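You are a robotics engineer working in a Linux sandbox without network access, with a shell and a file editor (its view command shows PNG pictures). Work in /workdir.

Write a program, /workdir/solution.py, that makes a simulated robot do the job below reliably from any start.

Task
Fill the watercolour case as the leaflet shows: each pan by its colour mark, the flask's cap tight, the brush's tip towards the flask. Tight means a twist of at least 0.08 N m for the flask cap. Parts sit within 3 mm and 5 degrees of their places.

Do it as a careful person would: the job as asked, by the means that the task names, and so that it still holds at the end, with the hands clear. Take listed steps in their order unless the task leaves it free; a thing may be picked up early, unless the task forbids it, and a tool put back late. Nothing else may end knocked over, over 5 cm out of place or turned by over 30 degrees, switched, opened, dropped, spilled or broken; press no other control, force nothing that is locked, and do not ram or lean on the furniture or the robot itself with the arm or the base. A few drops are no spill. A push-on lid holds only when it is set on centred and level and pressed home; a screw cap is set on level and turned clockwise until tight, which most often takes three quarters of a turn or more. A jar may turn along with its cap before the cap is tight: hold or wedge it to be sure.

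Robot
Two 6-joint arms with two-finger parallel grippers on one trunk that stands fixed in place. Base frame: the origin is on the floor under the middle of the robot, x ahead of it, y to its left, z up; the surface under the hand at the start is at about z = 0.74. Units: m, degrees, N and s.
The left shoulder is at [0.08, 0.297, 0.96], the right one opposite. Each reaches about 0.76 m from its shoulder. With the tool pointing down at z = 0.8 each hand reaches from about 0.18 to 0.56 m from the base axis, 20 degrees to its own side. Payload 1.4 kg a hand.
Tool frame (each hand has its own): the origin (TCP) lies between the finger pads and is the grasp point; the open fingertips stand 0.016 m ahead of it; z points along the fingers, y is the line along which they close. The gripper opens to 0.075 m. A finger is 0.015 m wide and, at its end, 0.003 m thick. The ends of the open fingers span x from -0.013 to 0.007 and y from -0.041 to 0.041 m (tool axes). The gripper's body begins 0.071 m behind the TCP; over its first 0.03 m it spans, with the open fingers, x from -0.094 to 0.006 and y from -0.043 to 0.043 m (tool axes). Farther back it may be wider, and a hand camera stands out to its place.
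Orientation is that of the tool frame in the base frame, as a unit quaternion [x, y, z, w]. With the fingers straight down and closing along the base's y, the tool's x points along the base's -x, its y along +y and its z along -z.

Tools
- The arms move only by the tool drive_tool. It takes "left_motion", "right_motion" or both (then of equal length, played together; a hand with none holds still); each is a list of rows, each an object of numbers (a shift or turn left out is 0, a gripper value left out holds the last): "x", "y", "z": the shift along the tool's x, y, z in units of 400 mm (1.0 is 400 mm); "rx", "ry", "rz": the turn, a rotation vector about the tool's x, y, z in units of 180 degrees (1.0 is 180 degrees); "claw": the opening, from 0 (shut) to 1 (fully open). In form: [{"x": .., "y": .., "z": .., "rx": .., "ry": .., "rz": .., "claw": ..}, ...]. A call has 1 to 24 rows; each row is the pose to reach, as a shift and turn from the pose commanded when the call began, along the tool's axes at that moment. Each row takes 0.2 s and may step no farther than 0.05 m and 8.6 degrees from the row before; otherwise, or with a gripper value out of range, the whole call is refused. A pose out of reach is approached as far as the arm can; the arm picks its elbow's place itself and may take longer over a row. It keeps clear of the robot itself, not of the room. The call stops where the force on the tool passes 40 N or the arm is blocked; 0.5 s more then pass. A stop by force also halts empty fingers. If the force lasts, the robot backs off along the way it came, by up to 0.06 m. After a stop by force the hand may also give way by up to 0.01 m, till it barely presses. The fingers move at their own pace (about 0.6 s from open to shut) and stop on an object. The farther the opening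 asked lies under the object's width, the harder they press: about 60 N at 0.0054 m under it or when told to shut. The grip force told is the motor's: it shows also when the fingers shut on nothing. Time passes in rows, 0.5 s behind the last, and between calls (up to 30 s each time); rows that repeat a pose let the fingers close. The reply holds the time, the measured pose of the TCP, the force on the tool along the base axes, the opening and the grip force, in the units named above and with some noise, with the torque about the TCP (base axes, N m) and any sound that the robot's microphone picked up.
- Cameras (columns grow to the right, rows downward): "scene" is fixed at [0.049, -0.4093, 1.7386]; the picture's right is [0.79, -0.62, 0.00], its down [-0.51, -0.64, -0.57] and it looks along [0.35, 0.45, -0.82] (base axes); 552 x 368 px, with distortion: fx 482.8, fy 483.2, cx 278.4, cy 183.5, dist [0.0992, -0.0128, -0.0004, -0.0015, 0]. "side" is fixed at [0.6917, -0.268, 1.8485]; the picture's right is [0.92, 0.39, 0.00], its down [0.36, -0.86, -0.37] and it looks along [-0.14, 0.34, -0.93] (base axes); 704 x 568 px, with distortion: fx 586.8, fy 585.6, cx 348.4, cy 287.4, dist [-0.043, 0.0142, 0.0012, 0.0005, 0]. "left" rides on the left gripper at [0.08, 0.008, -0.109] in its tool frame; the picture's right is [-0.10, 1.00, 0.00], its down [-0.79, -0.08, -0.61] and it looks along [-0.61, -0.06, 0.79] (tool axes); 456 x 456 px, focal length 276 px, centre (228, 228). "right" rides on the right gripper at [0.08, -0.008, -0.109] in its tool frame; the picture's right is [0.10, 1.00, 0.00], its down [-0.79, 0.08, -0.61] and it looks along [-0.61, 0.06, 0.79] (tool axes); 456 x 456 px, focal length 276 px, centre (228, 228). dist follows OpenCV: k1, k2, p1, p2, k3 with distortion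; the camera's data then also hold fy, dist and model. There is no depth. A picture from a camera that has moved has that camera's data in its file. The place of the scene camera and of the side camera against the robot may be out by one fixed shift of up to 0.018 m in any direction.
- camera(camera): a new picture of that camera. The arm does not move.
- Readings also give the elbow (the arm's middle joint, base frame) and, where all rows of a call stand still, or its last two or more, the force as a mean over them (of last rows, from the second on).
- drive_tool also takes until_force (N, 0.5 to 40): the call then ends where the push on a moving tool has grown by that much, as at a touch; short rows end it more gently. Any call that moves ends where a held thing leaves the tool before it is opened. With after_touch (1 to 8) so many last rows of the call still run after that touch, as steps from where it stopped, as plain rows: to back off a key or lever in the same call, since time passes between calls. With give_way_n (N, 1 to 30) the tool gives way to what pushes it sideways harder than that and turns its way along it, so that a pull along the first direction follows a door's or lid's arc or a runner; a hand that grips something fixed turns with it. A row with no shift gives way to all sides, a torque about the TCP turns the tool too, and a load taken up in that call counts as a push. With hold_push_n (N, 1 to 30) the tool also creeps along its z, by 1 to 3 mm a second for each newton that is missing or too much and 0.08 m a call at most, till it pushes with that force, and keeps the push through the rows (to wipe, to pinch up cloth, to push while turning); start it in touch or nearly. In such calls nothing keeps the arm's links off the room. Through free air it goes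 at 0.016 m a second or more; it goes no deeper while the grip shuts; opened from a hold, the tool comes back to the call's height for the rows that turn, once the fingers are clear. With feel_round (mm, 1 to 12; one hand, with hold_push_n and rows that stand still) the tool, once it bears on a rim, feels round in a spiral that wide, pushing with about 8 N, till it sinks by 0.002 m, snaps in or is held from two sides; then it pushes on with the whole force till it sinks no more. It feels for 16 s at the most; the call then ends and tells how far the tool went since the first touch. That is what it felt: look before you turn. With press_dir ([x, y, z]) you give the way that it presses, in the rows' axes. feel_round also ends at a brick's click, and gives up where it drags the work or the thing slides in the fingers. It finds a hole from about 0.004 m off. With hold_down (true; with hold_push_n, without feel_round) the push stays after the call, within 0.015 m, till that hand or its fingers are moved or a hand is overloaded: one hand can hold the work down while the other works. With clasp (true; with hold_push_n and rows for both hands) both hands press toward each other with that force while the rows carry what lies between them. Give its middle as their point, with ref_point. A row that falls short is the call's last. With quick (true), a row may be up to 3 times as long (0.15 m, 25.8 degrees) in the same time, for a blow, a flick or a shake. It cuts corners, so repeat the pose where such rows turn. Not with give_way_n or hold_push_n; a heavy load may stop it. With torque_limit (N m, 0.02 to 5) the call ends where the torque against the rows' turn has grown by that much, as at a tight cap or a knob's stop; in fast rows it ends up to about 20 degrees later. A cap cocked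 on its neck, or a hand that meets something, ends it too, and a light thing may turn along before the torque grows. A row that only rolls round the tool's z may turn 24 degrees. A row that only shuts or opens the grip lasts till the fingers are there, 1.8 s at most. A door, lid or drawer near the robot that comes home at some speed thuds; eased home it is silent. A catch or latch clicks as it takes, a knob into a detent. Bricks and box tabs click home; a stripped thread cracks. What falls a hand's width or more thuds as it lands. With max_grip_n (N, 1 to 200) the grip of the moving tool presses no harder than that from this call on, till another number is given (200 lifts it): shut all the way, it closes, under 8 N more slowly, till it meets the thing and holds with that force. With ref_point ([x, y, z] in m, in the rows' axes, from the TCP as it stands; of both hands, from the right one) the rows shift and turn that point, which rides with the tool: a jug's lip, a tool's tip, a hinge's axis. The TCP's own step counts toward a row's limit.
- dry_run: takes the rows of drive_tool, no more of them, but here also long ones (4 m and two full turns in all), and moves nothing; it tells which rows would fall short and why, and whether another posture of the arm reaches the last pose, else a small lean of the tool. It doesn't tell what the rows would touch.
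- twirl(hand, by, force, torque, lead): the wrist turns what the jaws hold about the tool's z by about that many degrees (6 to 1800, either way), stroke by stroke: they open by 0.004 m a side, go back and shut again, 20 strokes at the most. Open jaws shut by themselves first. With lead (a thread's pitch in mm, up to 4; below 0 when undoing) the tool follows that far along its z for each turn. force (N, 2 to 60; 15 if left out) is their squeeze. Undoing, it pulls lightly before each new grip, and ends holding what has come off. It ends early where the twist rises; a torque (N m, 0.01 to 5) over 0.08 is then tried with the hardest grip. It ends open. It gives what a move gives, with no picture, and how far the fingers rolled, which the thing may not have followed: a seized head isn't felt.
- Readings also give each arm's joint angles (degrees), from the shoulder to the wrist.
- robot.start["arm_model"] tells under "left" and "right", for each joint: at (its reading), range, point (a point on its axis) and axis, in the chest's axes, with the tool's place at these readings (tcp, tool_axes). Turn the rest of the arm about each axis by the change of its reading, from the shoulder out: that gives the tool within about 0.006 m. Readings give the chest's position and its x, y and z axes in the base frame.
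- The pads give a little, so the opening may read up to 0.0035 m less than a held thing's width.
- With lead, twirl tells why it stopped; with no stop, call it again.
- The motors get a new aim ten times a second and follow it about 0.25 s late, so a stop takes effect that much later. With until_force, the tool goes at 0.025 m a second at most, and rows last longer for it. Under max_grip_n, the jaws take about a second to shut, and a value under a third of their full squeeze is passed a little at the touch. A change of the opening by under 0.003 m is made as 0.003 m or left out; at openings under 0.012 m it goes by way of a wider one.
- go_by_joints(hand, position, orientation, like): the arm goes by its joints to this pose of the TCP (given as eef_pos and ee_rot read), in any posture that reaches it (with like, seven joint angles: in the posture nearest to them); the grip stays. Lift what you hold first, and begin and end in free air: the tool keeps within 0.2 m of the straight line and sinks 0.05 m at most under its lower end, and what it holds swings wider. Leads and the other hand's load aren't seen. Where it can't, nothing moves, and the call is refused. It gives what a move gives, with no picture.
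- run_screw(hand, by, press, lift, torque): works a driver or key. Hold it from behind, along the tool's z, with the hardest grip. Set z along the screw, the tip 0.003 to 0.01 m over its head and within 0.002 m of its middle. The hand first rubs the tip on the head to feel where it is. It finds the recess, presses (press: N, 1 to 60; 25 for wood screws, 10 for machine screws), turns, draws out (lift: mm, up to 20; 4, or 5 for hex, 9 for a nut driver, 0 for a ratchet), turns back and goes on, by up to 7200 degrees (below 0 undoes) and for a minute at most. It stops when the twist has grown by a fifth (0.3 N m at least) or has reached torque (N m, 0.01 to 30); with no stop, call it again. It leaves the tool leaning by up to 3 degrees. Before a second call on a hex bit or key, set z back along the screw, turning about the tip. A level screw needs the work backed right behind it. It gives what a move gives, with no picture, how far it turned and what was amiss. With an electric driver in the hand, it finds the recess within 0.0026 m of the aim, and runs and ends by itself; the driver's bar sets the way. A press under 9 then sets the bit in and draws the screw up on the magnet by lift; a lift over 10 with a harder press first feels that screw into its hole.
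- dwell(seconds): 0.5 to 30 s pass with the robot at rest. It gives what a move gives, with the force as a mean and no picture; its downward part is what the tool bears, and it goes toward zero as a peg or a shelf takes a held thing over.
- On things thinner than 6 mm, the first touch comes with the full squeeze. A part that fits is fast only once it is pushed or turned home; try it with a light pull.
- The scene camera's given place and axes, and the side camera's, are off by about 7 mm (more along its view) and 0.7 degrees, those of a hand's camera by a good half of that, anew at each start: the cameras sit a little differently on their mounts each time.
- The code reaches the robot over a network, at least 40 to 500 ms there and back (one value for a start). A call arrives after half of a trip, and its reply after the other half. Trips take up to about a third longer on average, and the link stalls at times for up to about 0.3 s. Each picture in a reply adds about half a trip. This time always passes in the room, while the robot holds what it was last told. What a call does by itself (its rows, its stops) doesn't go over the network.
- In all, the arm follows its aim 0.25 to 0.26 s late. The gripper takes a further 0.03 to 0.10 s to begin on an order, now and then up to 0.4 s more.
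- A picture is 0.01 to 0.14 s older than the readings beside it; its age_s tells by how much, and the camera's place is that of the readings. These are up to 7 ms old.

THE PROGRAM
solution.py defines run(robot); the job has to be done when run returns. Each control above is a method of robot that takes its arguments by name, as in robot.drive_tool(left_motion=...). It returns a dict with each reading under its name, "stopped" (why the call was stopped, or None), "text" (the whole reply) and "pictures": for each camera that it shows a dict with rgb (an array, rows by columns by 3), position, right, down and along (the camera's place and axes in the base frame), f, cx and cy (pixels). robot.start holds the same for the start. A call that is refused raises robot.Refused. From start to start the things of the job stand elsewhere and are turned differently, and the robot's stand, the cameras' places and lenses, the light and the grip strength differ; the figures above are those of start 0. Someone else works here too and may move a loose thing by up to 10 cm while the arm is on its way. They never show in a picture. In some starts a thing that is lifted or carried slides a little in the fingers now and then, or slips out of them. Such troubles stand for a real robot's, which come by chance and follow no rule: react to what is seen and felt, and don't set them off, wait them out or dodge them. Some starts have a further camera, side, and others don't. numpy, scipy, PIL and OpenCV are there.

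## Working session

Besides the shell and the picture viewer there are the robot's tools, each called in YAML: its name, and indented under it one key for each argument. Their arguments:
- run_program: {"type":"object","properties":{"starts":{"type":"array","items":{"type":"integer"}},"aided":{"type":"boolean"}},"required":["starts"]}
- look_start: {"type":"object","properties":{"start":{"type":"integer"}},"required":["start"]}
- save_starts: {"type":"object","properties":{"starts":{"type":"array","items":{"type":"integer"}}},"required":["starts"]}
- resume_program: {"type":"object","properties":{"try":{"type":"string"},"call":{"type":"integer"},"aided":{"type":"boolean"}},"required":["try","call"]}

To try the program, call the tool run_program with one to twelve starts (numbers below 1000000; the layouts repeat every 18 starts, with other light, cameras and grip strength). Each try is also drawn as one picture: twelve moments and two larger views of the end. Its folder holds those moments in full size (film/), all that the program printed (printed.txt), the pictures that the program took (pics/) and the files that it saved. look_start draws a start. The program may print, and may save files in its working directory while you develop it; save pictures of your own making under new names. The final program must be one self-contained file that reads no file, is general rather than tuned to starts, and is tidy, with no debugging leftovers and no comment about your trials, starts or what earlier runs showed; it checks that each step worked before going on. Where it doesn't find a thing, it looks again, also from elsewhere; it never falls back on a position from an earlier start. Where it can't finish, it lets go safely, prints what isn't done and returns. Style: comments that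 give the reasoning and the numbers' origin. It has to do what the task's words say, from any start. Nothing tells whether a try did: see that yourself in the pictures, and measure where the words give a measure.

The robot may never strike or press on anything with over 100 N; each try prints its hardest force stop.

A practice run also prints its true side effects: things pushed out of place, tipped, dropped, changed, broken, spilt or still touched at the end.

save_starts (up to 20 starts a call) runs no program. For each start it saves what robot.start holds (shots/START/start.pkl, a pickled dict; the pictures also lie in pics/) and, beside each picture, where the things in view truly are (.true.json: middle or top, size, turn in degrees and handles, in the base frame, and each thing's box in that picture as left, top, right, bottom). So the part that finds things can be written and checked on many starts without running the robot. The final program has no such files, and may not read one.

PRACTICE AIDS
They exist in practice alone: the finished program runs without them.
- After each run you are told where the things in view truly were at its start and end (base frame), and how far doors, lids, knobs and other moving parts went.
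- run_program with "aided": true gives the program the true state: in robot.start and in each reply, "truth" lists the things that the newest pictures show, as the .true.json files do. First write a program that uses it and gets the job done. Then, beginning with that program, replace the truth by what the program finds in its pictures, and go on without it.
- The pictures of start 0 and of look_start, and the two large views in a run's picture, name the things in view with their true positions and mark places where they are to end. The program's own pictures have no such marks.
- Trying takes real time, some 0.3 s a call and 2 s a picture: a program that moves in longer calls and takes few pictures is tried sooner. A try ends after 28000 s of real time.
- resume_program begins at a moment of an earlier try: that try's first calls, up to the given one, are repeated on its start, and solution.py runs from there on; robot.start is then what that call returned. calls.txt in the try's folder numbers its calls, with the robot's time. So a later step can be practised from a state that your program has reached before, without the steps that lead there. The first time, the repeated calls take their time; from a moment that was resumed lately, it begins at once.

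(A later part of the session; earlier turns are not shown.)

```bash
cd /workdir; cat parts/p3_models.py parts/p4_hand.py
```

```text
# ---------------------------------------------------------------- the kit, measured in close pictures
# Each thing's frame has its origin under its middle, on the surface that it stands on.

TABLE = 0.74

CASE_HALF, CASE_INNER, FLOOR, RIM = (125 * MM, 85 * MM), (117.9 * MM, 77.9 * MM), 12.4 * MM, 20 * MM
SOCKET, SOCKET_HALF, SOCKET_INNER, SOCKET_TOP = (88 * MM, 30 * MM), (21.5 * MM,) * 2, (16.5 * MM,) * 2, 23.9 * MM

INSERT_HALF, PLATE = (80 * MM, 54 * MM), 6 * MM
POCKETS = [(x * MM, y * MM) for y in (25, -25) for x in (-54, -18, 18, 54)]      # in the leaflet's order
POCKET_HALF = (11 * MM, 16.5 * MM)
MARK_Y, MARK_HALF = 48 * MM, (10.5 * MM, 4 * MM)
INSERT_PLACE = shift(-30 * MM, 18 * MM, FLOOR)            # where its holes lie over the pins
HOLES, HOLE_RADIUS = [(-36 * MM, -1 * MM), (70 * MM, 3 * MM)], 3.1 * MM
TAB_HALF, TAB_TOP = (4 * MM, 12 * MM), 22 * MM

PAN_HALF, PAN_RIM, PAN_TOP, PAINT_HALF = (10.5 * MM, 16 * MM), 14 * MM, 15 * MM, (9.1 * MM, 14.5 * MM)
BAND_HALF, BAND_FOOT, BAND_TOP = (10.6 * MM, 16.1 * MM), 7.2 * MM, 13.2 * MM
FLASK_HALF, SHOULDER, FLASK_TOP, NECK_RADIUS, MOUTH_RADIUS = (16 * MM,) * 2, 38 * MM, 48 * MM, 10.4 * MM, 7.2 * MM
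CAP_RADIUS, CAP_TOP, THREAD = 14.5 * MM, 14 * MM, 6 * MM       # set on, the cap is two turns above the shoulder

# The brush's frame lies on its axis, halfway along it, with x towards the tip.
BRUSH_PLACE, CRADLES = shift(-17 * MM, -58 * MM, 24 * MM), (-54.5 * MM, 11.7 * MM)
BRUSH_HALF, HANDLE_END, FERRULE_END, BRUSH_ON_REST = (77.5 * MM, 5 * MM), 27.8 * MM, 52 * MM, 17 * MM


def add_walls(edges, centre, outer, inner, top, part, step):
    """The insides of four walls on the case's floor; upright faces are darker than level ones."""
    for out in SIDES:
        edges.side((*centre, top), inner, out, UP, 'red', part, [faces(-out)], step=step)
        edges.side((*centre, FLOOR), inner, out, -out, 'red', part, [faces(-out)], step=step, trim=3 * MM)
        half = np.where(out[:2], np.subtract(outer, inner) / 2, outer)
        edges.box((*(centre + out[:2] * np.add(outer, inner) / 2), (top + FLOOR) / 2), (*half, (top - FLOOR) / 2))


def case_edges():
    edges = Edges().rectangle((0, 0, RIM), CASE_HALF, True, 'red', 'rim', step=6 * MM, trim=7 * MM)
    add_walls(edges, (0, 0), CASE_HALF, CASE_INNER, RIM, 'walls', 8 * MM)
    add_walls(edges, SOCKET, SOCKET_HALF, SOCKET_INNER, SOCKET_TOP, 'socket', 3 * MM)
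    for out in SIDES:
        edges.side((0, 0, 2.7 * MM), CASE_HALF, out, UP, 'red', 'foot', [faces(out)], step=12 * MM, trim=7 * MM)
        edges.side((*SOCKET, SOCKET_TOP), SOCKET_HALF, out, UP, 'red', 'socket', [faces(out)], trim=3 * MM)
        edges.side((*SOCKET, FLOOR), SOCKET_HALF, out, out, 'red', 'socket', [faces(out)], trim=3 * MM)
    return edges.done()


def insert_edges():
    edges = Edges().rectangle((0, 0, PLATE), INSERT_HALF, True, 'blue', 'outline', trim=6 * MM, step=4 * MM)
    for x, y in POCKETS:
        edges.rectangle((x, y, PLATE), POCKET_HALF, False, 'blue', 'pockets', step=4 * MM)
        edges.rectangle((x, np.sign(y) * MARK_Y, PLATE + 0.3 * MM), MARK_HALF, False, 'white', 'marks', step=4 * MM)
    for x, y in HOLES:
        edges.circle((x, y, PLATE), HOLE_RADIUS, False, 'blue', 'holes', 12)
    return edges.box((0, 0, (TAB_TOP + PLATE) / 2), (TAB_HALF[0] + MM, TAB_HALF[1] + MM, (TAB_TOP - PLATE) / 2 + MM)).done()


def pan_edges():
    """The paint stands 1 mm proud of a white rim; below that a painted band runs round the white body."""
    edges, spacing = Edges(), dict(trim=2 * MM, step=2.5 * MM)
    for out in SIDES:
        edges.side((0, 0, PAN_RIM), PAINT_HALF, out, out, 'white', 'paint', [out], **spacing)
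        edges.side((0, 0, BAND_TOP), BAND_HALF, out, UP - out, 'white', 'rim', [out], **spacing)
        edges.side((0, 0, PAN_TOP), PAINT_HALF, out, out, 'white', 'paint', [-out, out + 0.8 * UP], **spacing)
        edges.side((0, 0, PAN_RIM), PAN_HALF, out, -out, 'white', 'rim', [-out, out + 0.8 * UP], **spacing)
        edges.side((0, 0, BAND_FOOT), BAND_HALF, out, -UP, 'white', 'band', [faces(out, 0.35)], **spacing)
        edges.side((0, 0, 1 * MM), PAN_HALF, out, UP, 'white', 'foot', [faces(out, 0.35)], **spacing)
    return edges.done()


def flask_edges():
    """The corners are rounded, so the outline lies some tenths of a millimetre inside the full size."""
    edges = Edges().rectangle((0, 0, SHOULDER), (15.8 * MM,) * 2, True, 'blue', 'shoulder', trim=3 * MM)
    for out in SIDES:
        edges.side((0, 0, 1.3 * MM), FLASK_HALF, out, UP, 'cold', 'body', [faces(out)], trim=3 * MM)
        for aside in (np.cross(UP, out), np.cross(out, UP)):
            corner = (out + aside) * 15.5 * MM
            edges.line(corner + 4 * MM * UP, corner + 34 * MM * UP, -aside - out, 'cold', 'body', [faces(out), -aside])
    edges.circle(FLASK_TOP * UP, MOUTH_RADIUS, False, 'blue', 'neck', 24)
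    edges.circle(FLASK_TOP * UP, NECK_RADIUS, True, 'blue', 'neck', 24, lambda out: [faces(out)])
    return edges.box((0, 0, 43 * MM), (9 * MM, 9 * MM, 4 * MM)).done()


def cap_edges():
    """The outline only: on the near side the top's edge and the ribs' upper ends look alike. The smooth
    top is 0.5 mm narrower than the ribs."""
    edges = Edges().circle(CAP_TOP * UP, CAP_RADIUS - 0.5 * MM, True, 'white', 'top', 48, lambda out: [0.2 * UP - out])
    return edges.circle(0 * UP, CAP_RADIUS - 0.2 * MM, True, 'white', 'foot', 48, lambda out: [faces(out, 0.3)]).done()


def brush_edges():
    """As seen from along its z; the handle tapers over its last 14 mm to a radius of 2.7 mm. Its flanks
    are shaded, so that it looks 0.3 mm a side thinner than it is."""
    edges, end, radius = Edges(), BRUSH_HALF[0], BRUSH_HALF[1] - 0.3 * MM
    for s in (1, -1):
        edges.line((14 * MM - end, s * radius, 0), (HANDLE_END, s * radius, 0), (0, -s, 0), 'crimson', 'handle', step=4 * MM)
        edges.line((-end, s * 2.7 * MM, 0), (14 * MM - end, s * radius, 0), (0, -s, 0), 'crimson', 'handle')
    across = dict(step=0.5 * MM, trim=0)
    edges.line((HANDLE_END, -2 * MM, 4.8 * MM), (HANDLE_END, 2 * MM, 4.8 * MM), (-1, 0, 0), 'crimson', 'ferrule', **across)
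    edges.line((FERRULE_END, -2 * MM, 4.3 * MM), (FERRULE_END, 2 * MM, 4.3 * MM), (-1, 0, 0), 'white', 'ferrule', **across)
    return edges.line((-end, -MM, 2.5 * MM), (-end, MM, 2.5 * MM), (1, 0, 0), 'crimson', 'end', **across).done()


def finger_edges(gap):
    """The fingers' outlines against a bright ground, in the tool's frame."""
    edges = Edges()
    for s in (1, -1):
        def at(x, out, z):
            return np.array([x * MM, s * (gap / 2 + out * MM), z * MM])
        back = [at(6, 3.4, 12.5), at(6, 5.7, -1), at(6, 7.7, -12), at(6, 10.6, -19), at(6, 16.4, -33)]
        for a, b in zip(back, back[1:]):
            edges.line(a, b, (0, s, 0), 'red', 'back', (), 1.5 * MM, 0)
        edges.line(at(-6, 0.1, 15.8), at(-25.5, 0.55, -4.1), (0, -s, 0), 'red', 'face', (), 1.5 * MM, 0)
        edges.line(at(5.5, 0.6, 16.2), at(5.5, 1.6, 16.2), (1, 0, 1), 'red', 'tip', (), 0.3 * MM, 0)
    edges.done().when[:] = -UP            # the camera is behind the tips
    return edges


def finger_hulls(gap):
    """Each finger as two convex pieces: a triangular plate, straight on the camera's side, that thickens upward."""
    sections = [(16.5, -6, 3), (-15, -36, 8.5), (-71, -88, 32)]          # z, x of the slanted edge, thickness
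    return [np.array([(x * MM, s * (gap / 2 + out * MM), z * MM) for z, far, thick in pair
                      for x, out in ((6.5, 0), (6.5, thick), (far, 0), (far, 3))])
            for s in (1, -1) for pair in zip(sections, sections[1:])]


class Kind:
    """A kind of thing: its edges, its size, the boxes that fingers must keep off, how it is searched for
    (in which channel, at what height and cell size) and after which turn it looks the same. A part named
    as telling shows which end is which."""

    def __init__(self, edges, half, height, solids, channel, top, cell, period=np.pi, telling=None):
        self.edges, self.half, self.height = edges, np.array(half), height
        self.solids = solids or [((0, 0, height / 2), (*half, height / 2))]
        self.channel, self.top, self.cell, self.period, self.telling = channel, top, cell, period, telling
        ticks = [np.linspace(-h, h, 2 + int(h / (6 * MM))) for h in half]
        self.footprint = np.array(list(itertools.product(*ticks, [0.0])))

    def yaws(self, span):
        """Turns within span either way, so close that no edge is more than a cell off."""
        step = 1.5 * self.cell / norm(self.half)
        count = int(min(span, self.period / 2) / step + 0.5)
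        return np.arange(-count, count + 1) * step


CASE_SOLIDS = (case_edges().boxes + [((x, BRUSH_PLACE[1, 3], 18 * MM), (3 * MM, 8 * MM, 6.3 * MM)) for x in CRADLES]
               + [(apply(INSERT_PLACE, (*hole, 6 * MM)), (2.6 * MM, 2.6 * MM, 6 * MM)) for hole in HOLES])
TAB_SOLID = ((0, 0, (TAB_TOP + PLATE) / 2), (*TAB_HALF, (TAB_TOP - PLATE) / 2))
FLASK_SOLIDS = [((0, 0, SHOULDER / 2), (*FLASK_HALF, SHOULDER / 2)), ((0, 0, FLASK_TOP / 2), (9 * MM, 9 * MM, FLASK_TOP / 2))]
# The brush's rest, in the frame of the brush that lies on it: a plate and two notched blocks.
REST_SOLIDS = [(np.array(centre) * MM, np.array(half) * MM) for centre, half in (
    ((-8, 0, -14.5), (45, 16, 2.5)), ((-41, 0, -7), (3, 9, 6)), ((25, 0, -7), (3, 9, 6)))]

CASE = Kind(case_edges(), CASE_HALF, SOCKET_TOP, CASE_SOLIDS, 'red', RIM, 4 * MM, telling='socket')
INSERT = Kind(insert_edges(), INSERT_HALF, PLATE, [TAB_SOLID], 'white', PLATE, 2.5 * MM, telling='holes')
PAN = Kind(pan_edges(), PAN_HALF, PAN_TOP, None, 'white', PAN_RIM, 1 * MM)
FLASK = Kind(flask_edges(), FLASK_HALF, FLASK_TOP, FLASK_SOLIDS, 'blue', SHOULDER, 1.5 * MM, np.pi / 2)
CAP = Kind(cap_edges(), (CAP_RADIUS,) * 2, CAP_TOP, None, 'white', CAP_TOP, 1.5 * MM, 1e-9)
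BRUSH = Kind(brush_edges(), BRUSH_HALF, BRUSH_HALF[1], [((0, 0, 0), (*BRUSH_HALF, BRUSH_HALF[1]))],
             'crimson', 0.0, 2 * MM, 2 * np.pi, 'ferrule')
REST = Kind(None, (53 * MM, 16 * MM), 0.0, REST_SOLIDS, None, None, None)


# ---------------------------------------------------------------- one arm with its camera

class Calibration:
    """What lies between an arm's readings and the truth: an offset for each joint (6 values), the camera's
    place on its mount (6) and a shift and tilt of the arm's base (5). It is found from views of the case,
    which is known to stand level on the table, and from the look of the fingers."""

    # The task names errors of 2 to 6 degrees at the tool, and about 4 mm and 0.4 degrees at the mount.
    SPREAD = np.r_[[1 * DEG] * 3, [2.5 * DEG] * 3, [4 * MM] * 3, [0.5 * DEG] * 3, [15 * MM] * 3, [0.6 * DEG] * 2]
    PLAY = 0.12 * DEG            # the joints' backlash, which no offset accounts for

    def __init__(self, side, given_mount):
        self.side, self.given_mount = side, given_mount
        self.values, self.gain = np.zeros(len(self.SPREAD)), np.ones(3)
        self.views, self.fingers, self.anchors = [], None, {}

    @property
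    def known(self):
        return len(self.views) > 3

    @property
    def mount(self):
        return from_vec(self.values[6:12]) @ self.given_mount

    @property
    def base(self):
        return shift(*ARM_BASE[self.side]) @ from_vec([*self.values[12:], 0]) @ shift(*-ARM_BASE[self.side])

    def tool(self, q):
        """True pose of the tool at these joint readings."""
        return self.base @ forward(self.side, q + self.values[:6])

    def readings(self, T):
        """Joint readings at which the tool truly is at T."""
        return joints_for(self.side, inv(self.base) @ T) - self.values[:6]

    def slopes(self, q, T):
        """How each value shifts and turns a frame T that rides on the camera, in that frame's axes."""
        frames = [inv(T) @ self.base @ F for F in joint_frames(self.side, q + self.values[:6])]
        joints = [adjoint(F)[:, axis] for F, axis in zip(frames, (5, 4, 4, 4, 3, 5))]
        return np.column_stack([*joints, adjoint(frames[6]), adjoint(inv(T) @ shift(*ARM_BASE[self.side]))[:, :5]])

    def solve(self):
        """Least squares over the views (joint readings, fit, number of the case's place at the time)."""
        places = {place: self.tool(q) @ self.mount @ fit.T for q, fit, place in self.views}
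        places = {place: flat(*T[:2, 3], TABLE, yaw_of(T)) for place, T in places.items()}
        count = len(self.values)
        unknowns = np.eye(count + 3 * len(places))
        own, of_place = unknowns[:count], dict(zip(places, unknowns[count:].reshape(-1, 3, len(unknowns))))
        usual = tool_pose((0.35, ARM_BASE[self.side][1], 0.8), 0.0)
        for iteration in range(8):
            terms = []          # slopes, what is missing, and its covariance
            for q, fit, place in self.views:
                T = self.tool(q) @ self.mount @ fit.T
                J = self.slopes(q, T)
                terms.append((J @ own - np.eye(6)[:, (0, 1, 5)] @ of_place[place], to_vec(inv(T) @ places[place]),
                              fit.covariance() + self.PLAY ** 2 * J[:, :6] @ J[:, :6].T))
            if self.fingers:
                terms.append((own[6:12], to_vec(inv(self.mount @ self.fingers.T)), self.fingers.covariance()))
            for place in self.anchors.keys() & places.keys():      # where the other arm has seen the case
                terms.append((of_place[place], to_vec(inv(places[place]) @ self.anchors[place])[[0, 1, 5]],
                              np.diag([2 * MM, 2 * MM, 0.5 * DEG]) ** 2))
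            # However the tool is turned from its reading, the task puts its place within some millimetres.
            q = joints_for(self.side, usual)
            J = self.slopes(q, self.tool(q))[:3]
            J[:, 6:12] = 0
            terms.append((J @ own, (inv(self.tool(q)) @ usual)[:3, 3], np.eye(3) * (6 * MM) ** 2))
            normal = own.T @ np.diag(self.SPREAD ** -2 - 1) @ own + unknowns
            right = -own.T @ (self.values / self.SPREAD ** 2)
            for J, miss, covariance in terms:
                weight = np.linalg.inv(covariance)
                if iteration > 2:          # by now a view that still disagrees is a wrong one
                    weight /= 1 + miss @ weight @ miss / 20
                normal += J.T @ weight @ J
                right += J.T @ weight @ miss
            step = np.linalg.solve(normal, right)
            self.values = self.values + own @ step
            for place, rows in of_place.items():
                x, y, yaw = rows @ step
                places[place] = places[place] @ flat(x, y, 0, yaw)


class Hand:
    """Moves one arm in true poses. The rows of a call count from the last command, so that is kept here."""

    # Friction leaves each joint about this far short of its command, so it is led by as much.
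    LEAD = np.array([0.2, 0.7, 0.5, 0.35, 0.3, 0.35]) * DEG
    FULL_GAP = 0.075
    BODY_ROW = 312               # the gripper's body fills the hand camera's picture from here down

    def __init__(self, robot, side):
        self.robot, self.side = robot, side
        self.outward = 1 if side == 'left' else -1
        self.take(robot.dwell(seconds=0.5))
        self.command, self.astray = self.read, False
        given = Picture(robot.camera(camera=side)['pictures'][side]).given
        self.calibration = Calibration(side, inv(self.read) @ given)

    def take(self, reply):
        self.reply = reply
        self.read = pose(Rotation.from_quat(reply[self.side + '_ee_rot']).as_matrix(), reply[self.side + '_eef_pos'])
        self.q, self.gap = joints_for(self.side, self.read), reply[self.side + '_finger_gap']

    def call(self, control, **arguments):
        """Use a control that leaves the command unknown."""
        self.take(control(**arguments))
        self.command, self.astray = self.read, True

    @property
    def pose(self):
        return self.calibration.tool(self.q)

    def azimuth(self, p):
        return np.arctan2(*(np.asarray(p)[:2] - ARM_BASE[self.side][:2])[::-1])

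    def margin(self, T):
        """Angle to the nearest joint limit at one true pose or a stack of them."""
        q = self.calibration.readings(T)
        return np.minimum(q - JOINT_LOW, JOINT_HIGH - q).min(-1)

    def drive(self, commands, gap=None, **options):
        """Send the commands (poses as read) in as few calls as may be. False if the arm was stopped."""
        steps = []
        for T in commands:          # a row may step 0.05 m and 8.6 degrees
            last = steps[-1] if steps else self.command
            change = to_vec(inv(last) @ T)
            count = 1 + int(max(norm(change[:3]) / 0.048, norm(change[3:]) / (8 * DEG)))
            steps += [between(last, T, (k + 1) / count) for k in range(count)]
        while steps:
            batch, steps = steps[:20], steps[20:]          # 20 rows stay under half a turn
            rows = [dict(zip(('x', 'y', 'z', 'rx', 'ry', 'rz'),
                             map(float, to_vec(inv(self.command) @ T).round(7) / np.repeat((0.4, np.pi), 3))))
                    for T in batch]
            if gap is not None:
                rows[0]['claw'] = float(np.clip(gap / self.FULL_GAP, 0, 1))
            self.take(self.robot.drive_tool(**{self.side + '_motion': rows}, **options))
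            if self.reply['stopped']:
                self.command, self.astray = self.read, True
                return False
            self.command = batch[-1]
        return True

    def fingers(self, gap):
        self.drive([self.command], gap)

    def follow(self, path, gap=None, **options):
        """Go along true poses, each joint led by its friction in the way that it has to move."""
        commands, before = [], self.q
        for q in self.calibration.readings(np.array(path)):
            lead = self.LEAD * np.clip((q - before) / (0.15 * DEG), -1, 1)
            commands.append(forward(self.side, np.clip(q + lead, JOINT_LOW, JOINT_HIGH)))
            before = q
        return self.drive(commands + commands[-1:], gap, **options)

    def move(self, *goals, speed=0.1, gap=None, **options):
        """In straight lines through the goals at about that many metres a second; a row takes 0.2 s."""
        path = [self.pose]
        for T in goals:
            start = path[-1]
            change = to_vec(inv(start) @ T)
            count = 1 + int(max(norm(change[:3]), 0.25 * norm(change[3:])) / (0.2 * speed))
            path += [between(start, T, (k + 1) / count) for k in range(count)]
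        return self.follow(path[1:], gap, **options)

    def lifted(self, T, rise):
        """T raised; where that would overstretch the arm it is also drawn towards the shoulder."""
        inward = unit(ARM_BASE[self.side][:2] - T[:2, 3])
        raised = np.array([shift(*inward * back, max(rise, 0.0)) @ T for back in np.arange(0, 0.1, 0.004)])
        return raised[np.argmax(self.margin(raised) >= min(self.margin(T), 10 * DEG) - 1e-6)]

    def rise(self, by, speed=0.1):
        """Straight up into free air, where go_by_joints can make a lost command known again."""
        done = self.move(self.lifted(self.pose, by), speed=speed)
        if self.astray:
            T = self.read
            try:
                self.take(self.robot.go_by_joints(
                    hand=self.side, position=T[:3, 3].tolist(), like=list(self.reply[self.side + '_joint angles']),
                    orientation=Rotation.from_matrix(T[:3, :3]).as_quat().tolist()))
                self.command, self.astray = T, False
            except self.robot.Refused:
                pass
        return done

    def route(self, T, height):
        """A way to T with evenly turning joints and with the TCP at that height or above."""
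        start = self.pose
        ends = [self.lifted(end, height - end[2, 3]) for end in (start, T)]
        q = self.calibration.readings(np.array(ends))
        count = 1 + int(max(abs(q[1] - q[0]).max() / (7 * DEG), norm(ends[1][:3, 3] - ends[0][:3, 3]) / 0.035))
        across = [self.calibration.tool(q[0] + (q[1] - q[0]) * k / count) for k in range(count + 1)]
        across = [self.lifted(step, height - step[2, 3]) for step in across]
        up, down = ([between(a, b, share) for share in np.linspace(0, 1, 2 + int(norm(a[:3, 3] - b[:3, 3]) / 0.02))[1:-1]]
                    for a, b in ((start, ends[0]), (ends[1], T)))
        path = up + across + down + [T]
        return [b for a, b in zip([start] + path, path) if norm(to_vec(inv(a) @ b)) > 1e-4] or [T]

    def travel(self, T, height=TABLE + 0.1, gap=None):
        if self.astray:
            self.rise(0.03)
        return self.follow(self.route(T, height), gap)

    def look(self):
        """A picture from the hand, with the fingers masked and the camera's true pose in T."""
        picture = Picture(self.robot.camera(camera=self.side)['pictures'][self.side], self.calibration)
        picture.clear[self.BODY_ROW:] = 0
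        for hull in finger_hulls(self.gap):       # an unknown mount may be off by 7 mm, or 14 pixels
            picture.cover(apply(inv(self.calibration.mount), hull), 2 if self.calibration.fingers else 14)
        return picture
```

```bash
cd /workdir; cat parts/p5_find.py
```

```text
# ---------------------------------------------------------------- finding things

# The paints as the hand cameras show them, against a grey table, in the leaflet's order.
PAINTS = {'yellow': (215, 182, 42), 'orange': (200, 105, 42), 'red': (185, 55, 55), 'purple': (132, 75, 166),
          'blue': (55, 85, 172), 'green': (58, 132, 62), 'brown': (98, 62, 42), 'black': (48, 48, 51)}
TABLE_GREY = 70.0
KINDS = {'case': CASE, 'insert': INSERT, 'flask': FLASK, 'cap': CAP, 'brush': BRUSH, 'rest': REST,
         **dict.fromkeys(PAINTS, PAN)}


def patch(centre, half):
    return np.array([(centre[0] + x * half[0], centre[1] + y * half[1], centre[2])
                     for x in (-1, -0.5, 0, 0.5, 1) for y in (-1, -0.5, 0, 0.5, 1)])


def paint_distances(colour):
    """How unlike each paint a colour is. Shade scales a paint by a quarter or so, glare adds white to it."""
    distances = []
    for paint in np.array(list(PAINTS.values()), float):
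        scatter = np.eye(3) * (4 + 0.04 * norm(paint)) ** 2 + np.outer(paint, paint) * 0.22 ** 2 + 25.0 ** 2
        distances.append((colour - paint) @ np.linalg.solve(scatter, colour - paint))
    return np.sqrt(distances)


def looks_right(picture, kind, fit):
    """Whether the thing inside the fitted edges has the colour of its kind; a pan's paint is noted."""
    spots = {CASE: patch((0, 0, FLOOR), (0.11, 0.07)), INSERT: patch((0, 0, PLATE), (0.072, 0.005)),
             PAN: patch((0, 0, PAN_TOP), (0.006, 0.011)), FLASK: patch((0, 0, SHOULDER), (0.014, 0.014)),
             CAP: patch((0, 0, CAP_TOP), (0.008, 0.008)), BRUSH: patch((-0.02, 0, 0), (0.04, 0.003))}[kind]
    if kind is CASE:       # the floor may be covered by the insert, the rim never is
        spots = CASE.edges.points[CASE.edges.parts == 'rim'] * (0.97, 0.96, 1)
    colour = picture.colour(apply(fit.T, spots))
    if colour is None:
        return False
    red, green, blue = fit.colour = colour
    if kind is PAN:
        fit.unlike = dict(zip(PAINTS, paint_distances(colour)))
        return min(fit.unlike.values()) < 4
    white = colour.min() > max(0.68 * colour.max(), 70)
    return {CASE: red > 1.45 * blue, INSERT: white, CAP: white, FLASK: blue > 1.15 * red, BRUSH: red > 1.8 * green}[kind]


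def is_named(name, fit):
    """Whether a pan's paint is about as like that one as any other."""
    return name not in PAINTS or fit.unlike[name] < min(fit.unlike.values()) + 1.2


def facing(T):
    """The brush's frame rolled so that its z points to the camera: it looks the same from all sides."""
    eye = inv(T)[:3, 3]
    return T @ turn('x', np.arctan2(-eye[1], eye[2]))


def fit_thing(picture, kind, T, slack=(8 * MM, 0.2), unsure=None, reaches=(4, 2.5, 1.5, 1.5)):
    """Fit a thing near T (camera frame). slack is the doubt about its place and turn in its own plane,
    unsure that about its height and tilt, which by default is the camera's own."""
    height, tilt = unsure or ((1.5 * MM, 0.5 * DEG) if picture.calibration.known else (15 * MM, 3 * DEG))
    sigma = np.array([slack[0], slack[0], height, tilt, tilt, slack[1]])
    if kind is BRUSH:
        T = facing(T)
    fit = fit_edges(picture, kind.edges, T, sigma, reaches)
    fit.world = picture.T @ fit.T
    if kind is BRUSH:
        axis = fit.world[:3, 0]
        fit.world = flat(*fit.world[:3, 3], np.arctan2(axis[1], axis[0])) @ turn('y', -np.arcsin(axis[2]))
        fit.T = inv(picture.T) @ fit.world
    return fit


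def agrees(fit, part, least=0.6):
    good, count = fit.parts.get(part, (0, 0))
    return count >= 5 and good >= least * count


def fit_either_way(picture, kind, T, **options):
    """The outlines of the case and the insert fit both ways round; the socket or the holes tell which is right."""
    fit = fit_thing(picture, kind, T, **options)
    if kind in (CASE, INSERT):
        twin = fit_thing(picture, kind, fit.T @ turn('z', np.pi))
        fit = max(fit, twin, key=lambda f: np.dot(f.parts.get(kind.telling, (0, 0)), (2, -1)))
    return fit if not kind.telling or agrees(fit, kind.telling) else Fit(T)


def spot(picture, kind, guess, span, turns=np.pi, keep=2):
    """All convincing fits of that kind within span and turns of the guess (base frame), the best first."""
    big, mount, fits = kind in (CASE, INSERT), picture.calibration.mount, []
    fitter = fit_either_way if turns > np.pi / 2 else fit_thing
    # Till an arm's errors are known, its tool may be tilted by more than a fit bridges.
    tilts = (0, -4 * DEG, 4 * DEG) if kind is CASE and not picture.calibration.known else (0,)
    for tilt in itertools.product(tilts, repeat=2):
        camera = picture.T @ inv(mount) @ from_vec((0, 0, 0, *tilt, 0)) @ mount
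        starts = search_edges(picture, kind, inv(camera) @ guess, span, kind.yaws(turns), keep)
        fits += [fitter(picture, kind, T, reaches=(10, 6, 4, 2.5, 1.5, 1.5) if big else (2.5, 1.5, 1.5)) for T in starts]
        if not starts or any(fit.share > 0.9 for fit in fits):
            break
    fits = [fit for fit in fits if fit.share > 0.7 and fit.whole > (0.25 if big or kind is BRUSH else 0.6)]
    return sorted((fit for fit in fits if looks_right(picture, kind, fit)), key=lambda fit: -fit.count * fit.share)


def spot_askew(picture, kind, guess, span, turns):
    """The same for a thing that may be tilted, or some millimetres higher or lower than the guess."""
    long, top = kind in (INSERT, BRUSH), shift(z=kind.top)
    tips = [np.eye(4)] + [turn(axis, s * angle * DEG) for axis in 'xy' for s in (1, -1) for angle in ((5, 11) if long else (12, 28))]
    options = dict(slack=(6 * MM, 0.1), unsure=(6 * MM, 6 * DEG), reaches=(8, 5, 2.5, 1.5, 1.5) if long else (4, 2.5, 1.5, 1.5))
    fitter = fit_either_way if turns > np.pi / 2 else fit_thing
    fits = [fitter(picture, kind, inv(picture.T) @ guess, **options)]
    for T in search_edges(picture, kind, inv(picture.T) @ level(guess), span, kind.yaws(turns), 2 + int(span / 0.015)):
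        fits += [fitter(picture, kind, T @ top @ tip @ inv(top), **options) for tip in tips]
    fits = [fit for fit in fits if fit.share > 0.6 and fit.whole > (0.25 if long else 0.5)]
    return sorted((fit for fit in fits if looks_right(picture, kind, fit)), key=lambda fit: -fit.count * fit.share)


def viewpoints(hand, target, heights, row=125):
    """Poses within easy reach from which the target shows at that row, above the fingertips. They keep
    short of x = 0.62 m, as the leaflet stands behind the things. Each comes with a cost."""
    found = []
    for height, swing, lean, side_lean in itertools.product(
            heights, np.arange(-70, 71, 17.5) * DEG, np.arange(0, 38, 7.5) * DEG, (-14 * DEG, 0, 14 * DEG)):
        T = tool_pose((0, 0, height), hand.azimuth(target) + swing, lean, side_lean)
        camera = T @ hand.calibration.mount
        ray = camera[:3, :3] @ (0, (row - 228) / 276, 1)
        distance = (target[2] - camera[2, 3]) / ray[2]
        T[:2, 3] = target[:2] - (camera[:3, 3] + distance * ray)[:2]
        if hand.margin(T) > 10 * DEG and 0.15 < T[0, 3] < 0.62 and hand.outward * T[1, 3] > -0.17:
            found.append((distance + 0.15 * (lean + abs(side_lean)) + 0.05 * abs(swing), T))
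    return sorted(found, key=lambda entry: entry[0])


class Scene:
    """Both hands, and where each thing was last seen."""

    HIGH = 1.0         # from this height a pan is 15 pixels wide, and eight views cover an arm's reach
    SCAN = [(50, 0.25, 0), (5, 0.25, 0), (-40, 0.25, 0), (-45, 0.38, 10), (-5, 0.38, 10), (35, 0.38, 10),
            (15, 0.5, 24), (-25, 0.5, 24)]        # azimuth outward, distance from the arm's base, lean

    def __init__(self, robot):
        self.hands = [Hand(robot, 'left'), Hand(robot, 'right')]
        self.at, self.case_moves = {}, 0
        self.placed = set()          # the things that sit in their places, and so go where the case goes
        self.fallen = set()          # the things that may lie tilted, or on something else
        self.places = {'insert': INSERT_PLACE, **{name: INSERT_PLACE @ shift(*xy) for name, xy in zip(PAINTS, POCKETS)},
                       'flask': shift(*SOCKET, FLOOR), 'cap': shift(*SOCKET, FLOOR + SHOULDER), 'brush': BRUSH_PLACE}

    def set_case(self, T):
        self.at['case'] = level(T)
        self.at.update({name: self.at['case'] @ self.places[name] for name in self.placed})

    def bodies(self, *but):
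        """Corners of what may hide the case or the insert."""
        found = []
        for name, T in self.at.items():
            kind = KINDS[name]
            if name not in (*but, 'case', 'rest'):
                found += [apply(T, box_corners(*solid)) for solid in kind.solids]
                found += [apply(T, box_corners((0, 0, PLATE / 2), (*kind.half, PLATE / 2)))] * (kind is INSERT)
        return found

    def post(self, hand, azimuth, distance, lean=0):
        heading = hand.outward * azimuth * DEG
        p = ARM_BASE[hand.side][:2] + distance * np.array([np.cos(heading), np.sin(heading)])
        return tool_pose((*p, self.HIGH), heading, lean * DEG)

    def use(self, hand):
        """Get the other hand out of the way."""
        for other in self.hands:
            rest = self.post(other, *self.SCAN[0])
            if other is not hand and norm(other.pose[:3, 3] - rest[:3, 3]) > 0.04:
                other.travel(rest, TABLE + 0.14)

    def nearer(self, name):
        return min(self.hands, key=lambda hand: norm(self.at[name][:2, 3] - ARM_BASE[hand.side][:2]))

    def scan(self, swing=0):
        """Pictures of the whole table. Most of what they show is its dark grey top, which sets each
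        camera's brightness and colour balance."""
        pictures = []
        for hand in self.hands[::-1]:
            self.use(hand)
            for azimuth, distance, lean in self.SCAN:
                hand.travel(self.post(hand, azimuth + swing, distance, lean), TABLE + 0.14, Hand.FULL_GAP)
                pictures.append(hand.look())
            own = [picture.raw[:180:4, ::4] for picture in pictures[-len(self.SCAN):]]
            hand.calibration.gain = TABLE_GREY / np.median(own, (0, 1, 2))
        return pictures

    @staticmethod
    def sightings(pictures, kind, z=TABLE):
        """Fits of that kind anywhere on the table in these pictures, the best first."""
        fits = []
        for picture in pictures:
            ray = picture.T[:3, :3] @ picture.rays((228, 130))
            middle = picture.T[:3, 3] + ray * (z - picture.T[2, 3]) / ray[2]
            for fit in spot(picture, kind, flat(*middle, 0), 0.3, keep=10 if kind is PAN else 3):
                fit.quality = fit.share * fit.whole - norm(fit.T[:3, 3])
                if 0.12 < fit.world[0, 3] < 0.9 and abs(fit.world[1, 3]) < 0.72:
                    fits.append(fit)
        return sorted(fits, key=lambda f: -f.quality)

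    def note(self, pictures, names):
        """Take the places of these things from a scan; those that it doesn't show are forgotten."""
        for name in names:
            self.at.pop(name, None)
        for name in ('case', 'insert', 'flask', 'cap', 'brush'):
            if name in names:
                fits = self.sightings(pictures, KINDS[name], TABLE + BRUSH_ON_REST * (name == 'brush'))
                for fit in [fit for fit in fits if not self.taken(name, fit)][:1]:
                    self.at[name] = level(fit.world)
        if 'brush' in self.at:
            self.at.setdefault('rest', self.at['brush'])
        wanted = [name for name in PAINTS if name in names]
        if wanted:
            groups = []          # the sightings of one pan each
            for fit in self.sightings(pictures, PAN):
                same = [group for group in groups if norm(group[0].world[:2, 3] - fit.world[:2, 3]) < 0.022]
                if same:
                    same[0].append(fit)
                elif not self.taken(wanted[0], fit):
                    groups.append([fit])
            # Glare makes a paint look like another in one view or two, but no two pans have the same.
            cost = np.array([[np.mean(np.sort([fit.unlike[name] for fit in group])[:2]) for name in wanted]
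                             for group in groups]).reshape(-1, len(wanted))
            quality = np.array([group[0].quality for group in groups])[:, None]
            for k, n in zip(*linear_sum_assignment(np.minimum(cost, 5) - 3 * quality)):
                if cost[k, n] < 3.5:
                    self.at[wanted[n]] = level(groups[k][0].world)

    def taken(self, name, fit):
        """Whether another small thing is known to be where this fit is."""
        return any(norm(T[:2, 3] - fit.world[:2, 3]) < 0.015 for other, T in self.at.items()
                   if other != name and KINDS[other] in (PAN, FLASK, CAP))

    def see_case(self, picture, span=0.04):
        """Find the case in the picture, also where it has been pushed aside."""
        fits = spot(picture.without(self.bodies()), CASE, self.at['case'], span, 8 * DEG, 4)
        if not fits:
            fits = spot(picture, CASE, self.at['case'], 0.15)
            self.case_moves += bool(fits)
        if fits:
            self.set_case(flat(*fits[0].world[:2, 3], TABLE, yaw_of(fits[0].world)))
        return fits[0] if fits else None

    def view_case(self, hand):
        """A look at the whole case, where it was or else anywhere."""
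        self.use(hand)
        for _, T in viewpoints(hand, self.at['case'][:3, 3], TABLE + np.array([0.17, 0.24]))[:40:13]:
            hand.travel(T, gap=Hand.FULL_GAP)
            if self.see_case(hand.look()):
                return True
        for fit in self.sightings(self.scan(), CASE)[:1]:
            self.set_case(flat(*fit.world[:2, 3], TABLE, yaw_of(fit.world)))
            self.case_moves += 1
            return True
        return False

    def learn_from_case(self, hand, picture):
        fit = self.see_case(picture)
        if not fit or fit.share < 0.8:
            return False
        hand.calibration.views.append((picture.q, fit, self.case_moves))
        hand.calibration.solve()
        self.set_case(flat(*(picture.T @ fit.T)[:2, 3], TABLE, yaw_of(picture.T @ fit.T)))
        return True

    def calibrate(self):
        """Each hand looks at the case in postures as unlike as may be. The nearer one goes first and
        tells the other where the case is, so that both work in the same frame."""
        first = self.nearer('case')
        for hand in sorted(self.hands, key=lambda hand: hand is not first):
            self.use(hand)
            if hand is not first and first.calibration.known:
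                hand.calibration.anchors[self.case_moves] = self.at['case']
            views = viewpoints(hand, self.at['case'][:3, 3], TABLE + np.array([0.11, 0.17, 0.24]))
            if not views:
                continue
            choices = [T for cost, T in views if cost < views[0][0] + 0.2]
            q = joints_for(hand.side, np.array(choices)) * (1, 1, 0.7, 0.7, 1, 0.3)
            wanted, chosen, missed = 4 if hand.calibration.known else 7, [0], []
            while len(chosen) < 2 * wanted:
                chosen.append(norm(q[:, None] - q[chosen]).min(1).argmax())
            for k in chosen[:1] + sorted(chosen[1:wanted], key=lambda k: q[k, 5]) + chosen[wanted:]:
                hand.travel(choices[k], gap=Hand.FULL_GAP)
                picture = hand.look()
                if self.learn_from_case(hand, picture):
                    wanted -= 1 + sum(self.learn_from_case(hand, earlier) for earlier in missed)
                    missed = []
                else:
                    missed.append(picture)
                if wanted <= 0:
                    break
            if hand.calibration.known:
                self.see_fingers(hand)

    def see_fingers(self, hand, gap=0.035):
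        """The dark fingers show best in front of the case's bright floor; they tell where the camera sits."""
        outline = box_corners((0, 0, RIM), (*CASE_INNER, 0))

        def spill(T):
            """How far the fingers reach beyond the floor, as the camera sees it."""
            eye, points = (apply(inv(self.at['case']) @ T, p) for p in (hand.calibration.mount[:3, 3], finger_edges(gap).points))
            behind = eye + (points - eye) * (RIM - eye[2]) / (points - eye)[:, 2:]
            return (abs(behind[:, :2]) - CASE_INNER).max()

        views = viewpoints(hand, self.at['case'][:3, 3], TABLE + np.array([0.1, 0.13, 0.17]), row=235)
        for _, T in sorted(views, key=lambda view: view[0] + 10 * max(spill(view[1]), -0.02))[:12:4]:
            hand.travel(T, gap=gap)
            picture = hand.look()
            picture.clear[:] = 0
            floor = picture.project(apply(inv(picture.T) @ self.at['case'], outline))
            cv2.fillConvexPoly(picture.clear, cv2.convexHull(np.rint(floor).astype(np.int32)), 1)
            fit = fit_edges(picture, finger_edges(hand.gap), inv(hand.calibration.mount),
                            np.repeat((5 * MM, 0.4 * DEG), 3), (10, 6, 3, 1.5, 1.5))
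            if fit.share > 0.8 and fit.count > 70 and agrees(fit, 'tip'):
                fit.information += np.diag(np.repeat((0, (0.2 * DEG) ** -2), 3))
                hand.calibration.fingers = fit
                hand.calibration.solve()
                return

    def survey(self):
        """Find everything, and learn the arms' errors on the way."""
        names = [name for name in KINDS if name != 'rest']
        for swing in (0, 20, -20):
            pictures = self.scan(swing)
            if 'case' not in self.at:
                self.note(pictures, ['case'])
            if 'case' in self.at:
                if not any(hand.calibration.known for hand in self.hands):
                    self.calibrate()
                self.note(pictures, [name for name in names if name not in self.at])
            if all(name in self.at for name in names):
                break

    def see_base(self, picture, place, hidden=()):
        """Bring the case's pose up to date from a close picture, by whichever of case and insert tells
        better where that place in it is. They have 0.5 mm of play between them."""
        found = []
        for name in ('case', 'insert') if 'insert' in self.placed else ('case',):
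            view = picture.without(self.bodies(*(['insert'] if name == 'insert' else [])) + list(hidden))
            guesses = search_edges(view, KINDS[name], inv(picture.T) @ self.at[name], 0.02, KINDS[name].yaws(4 * DEG), 1)
            for T in [inv(picture.T) @ self.at[name]] + guesses:
                fit = fit_thing(view, KINDS[name], T, reaches=(8, 5, 2.5, 1.5, 1.5))
                if fit.share > 0.7 and fit.count >= 25:
                    offset = inv(INSERT_PLACE) if name == 'insert' else np.eye(4)
                    J = adjoint(inv(offset @ place))[:2]
                    on_insert = abs(place[:2, 3] - INSERT_PLACE[:2, 3]).max() < 0.06
                    doubt = np.sqrt(np.trace(J @ fit.covariance() @ J.T)) + 0.5 * MM * ((name == 'insert') != on_insert)
                    found.append((doubt / fit.share ** 2, level(fit.world @ offset)))
        doubt, T = min(found, key=lambda entry: entry[0], default=(np.inf, None))
        if doubt < 3 * MM:
            self.set_case(T)
        return doubt < 3 * MM

    def see(self, picture, name, span, turns):
        """Update the place of a loose thing from this picture."""
        kind = KINDS[name]
        for fit in spot(picture, kind, level(self.at[name]), span, turns, 2 + int(span / 0.02)):
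            if is_named(name, fit) and (span < 0.03 or not self.taken(name, fit)):
                self.at[name] = level(fit.world)
                return True
        return False

    def see_askew(self, picture, name, span, turns):
        """The same for a fallen thing. Far from where it was, it may lie on the table or on the case's things."""
        kind, near = KINDS[name], self.at[name]
        rest = TABLE + BRUSH_HALF[1] * (kind is BRUSH)
        guesses = [near] if span < 0.03 else [flat(*near[:2, 3], rest + rise, yaw_of(near)) for rise in (0, FLOOR, RIM + 4 * MM)]
        fits = [fit for guess in guesses for fit in spot_askew(picture, kind, guess, span, turns)]
        for fit in sorted(fits, key=lambda fit: -fit.count * fit.share):
            others = [T for other, T in self.at.items() if other != name and KINDS[other] is kind]
            if is_named(name, fit) and all(norm(T[:3, 3] - fit.world[:3, 3]) > 0.01 for T in others):
                self.at[name] = fit.world
                self.fallen.add(name)
                if tilt_of(fit.world) < 6 * DEG and fit.world[2, 3] < rest + 5 * MM:      # flat on the table after all
                    self.at[name] = flat(*fit.world[:2, 3], rest, yaw_of(fit.world))
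                    self.fallen.discard(name)
                return True
        return False

    def search(self, name):
        """Look for a thing that is no longer where it was: round that place, then on the whole table and in the case."""
        for around in (name, 'case'):
            if around in self.at:
                self.at[name] = self.at[around]
                hand = self.nearer(name)
                self.use(hand)
                for _, T in viewpoints(hand, np.array([*self.at[name][:2, 3], TABLE]), TABLE + np.array([0.13, 0.19]))[:45:15]:
                    hand.travel(T, gap=Hand.FULL_GAP)
                    picture = hand.look()
                    if around == 'case' or name in self.fallen:
                        self.see_base(picture, inv(self.at['case']) @ self.at[name])
                    elif self.see(picture, name, 0.16, np.pi):
                        return True
                    if self.see_askew(picture, name, 0.12, np.pi):
                        return True
            if around == name:
                self.note(self.scan(20), [name])
                if name in self.at:
                    self.fallen.discard(name)
                    return True
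        del self.at[name]
        return False
```

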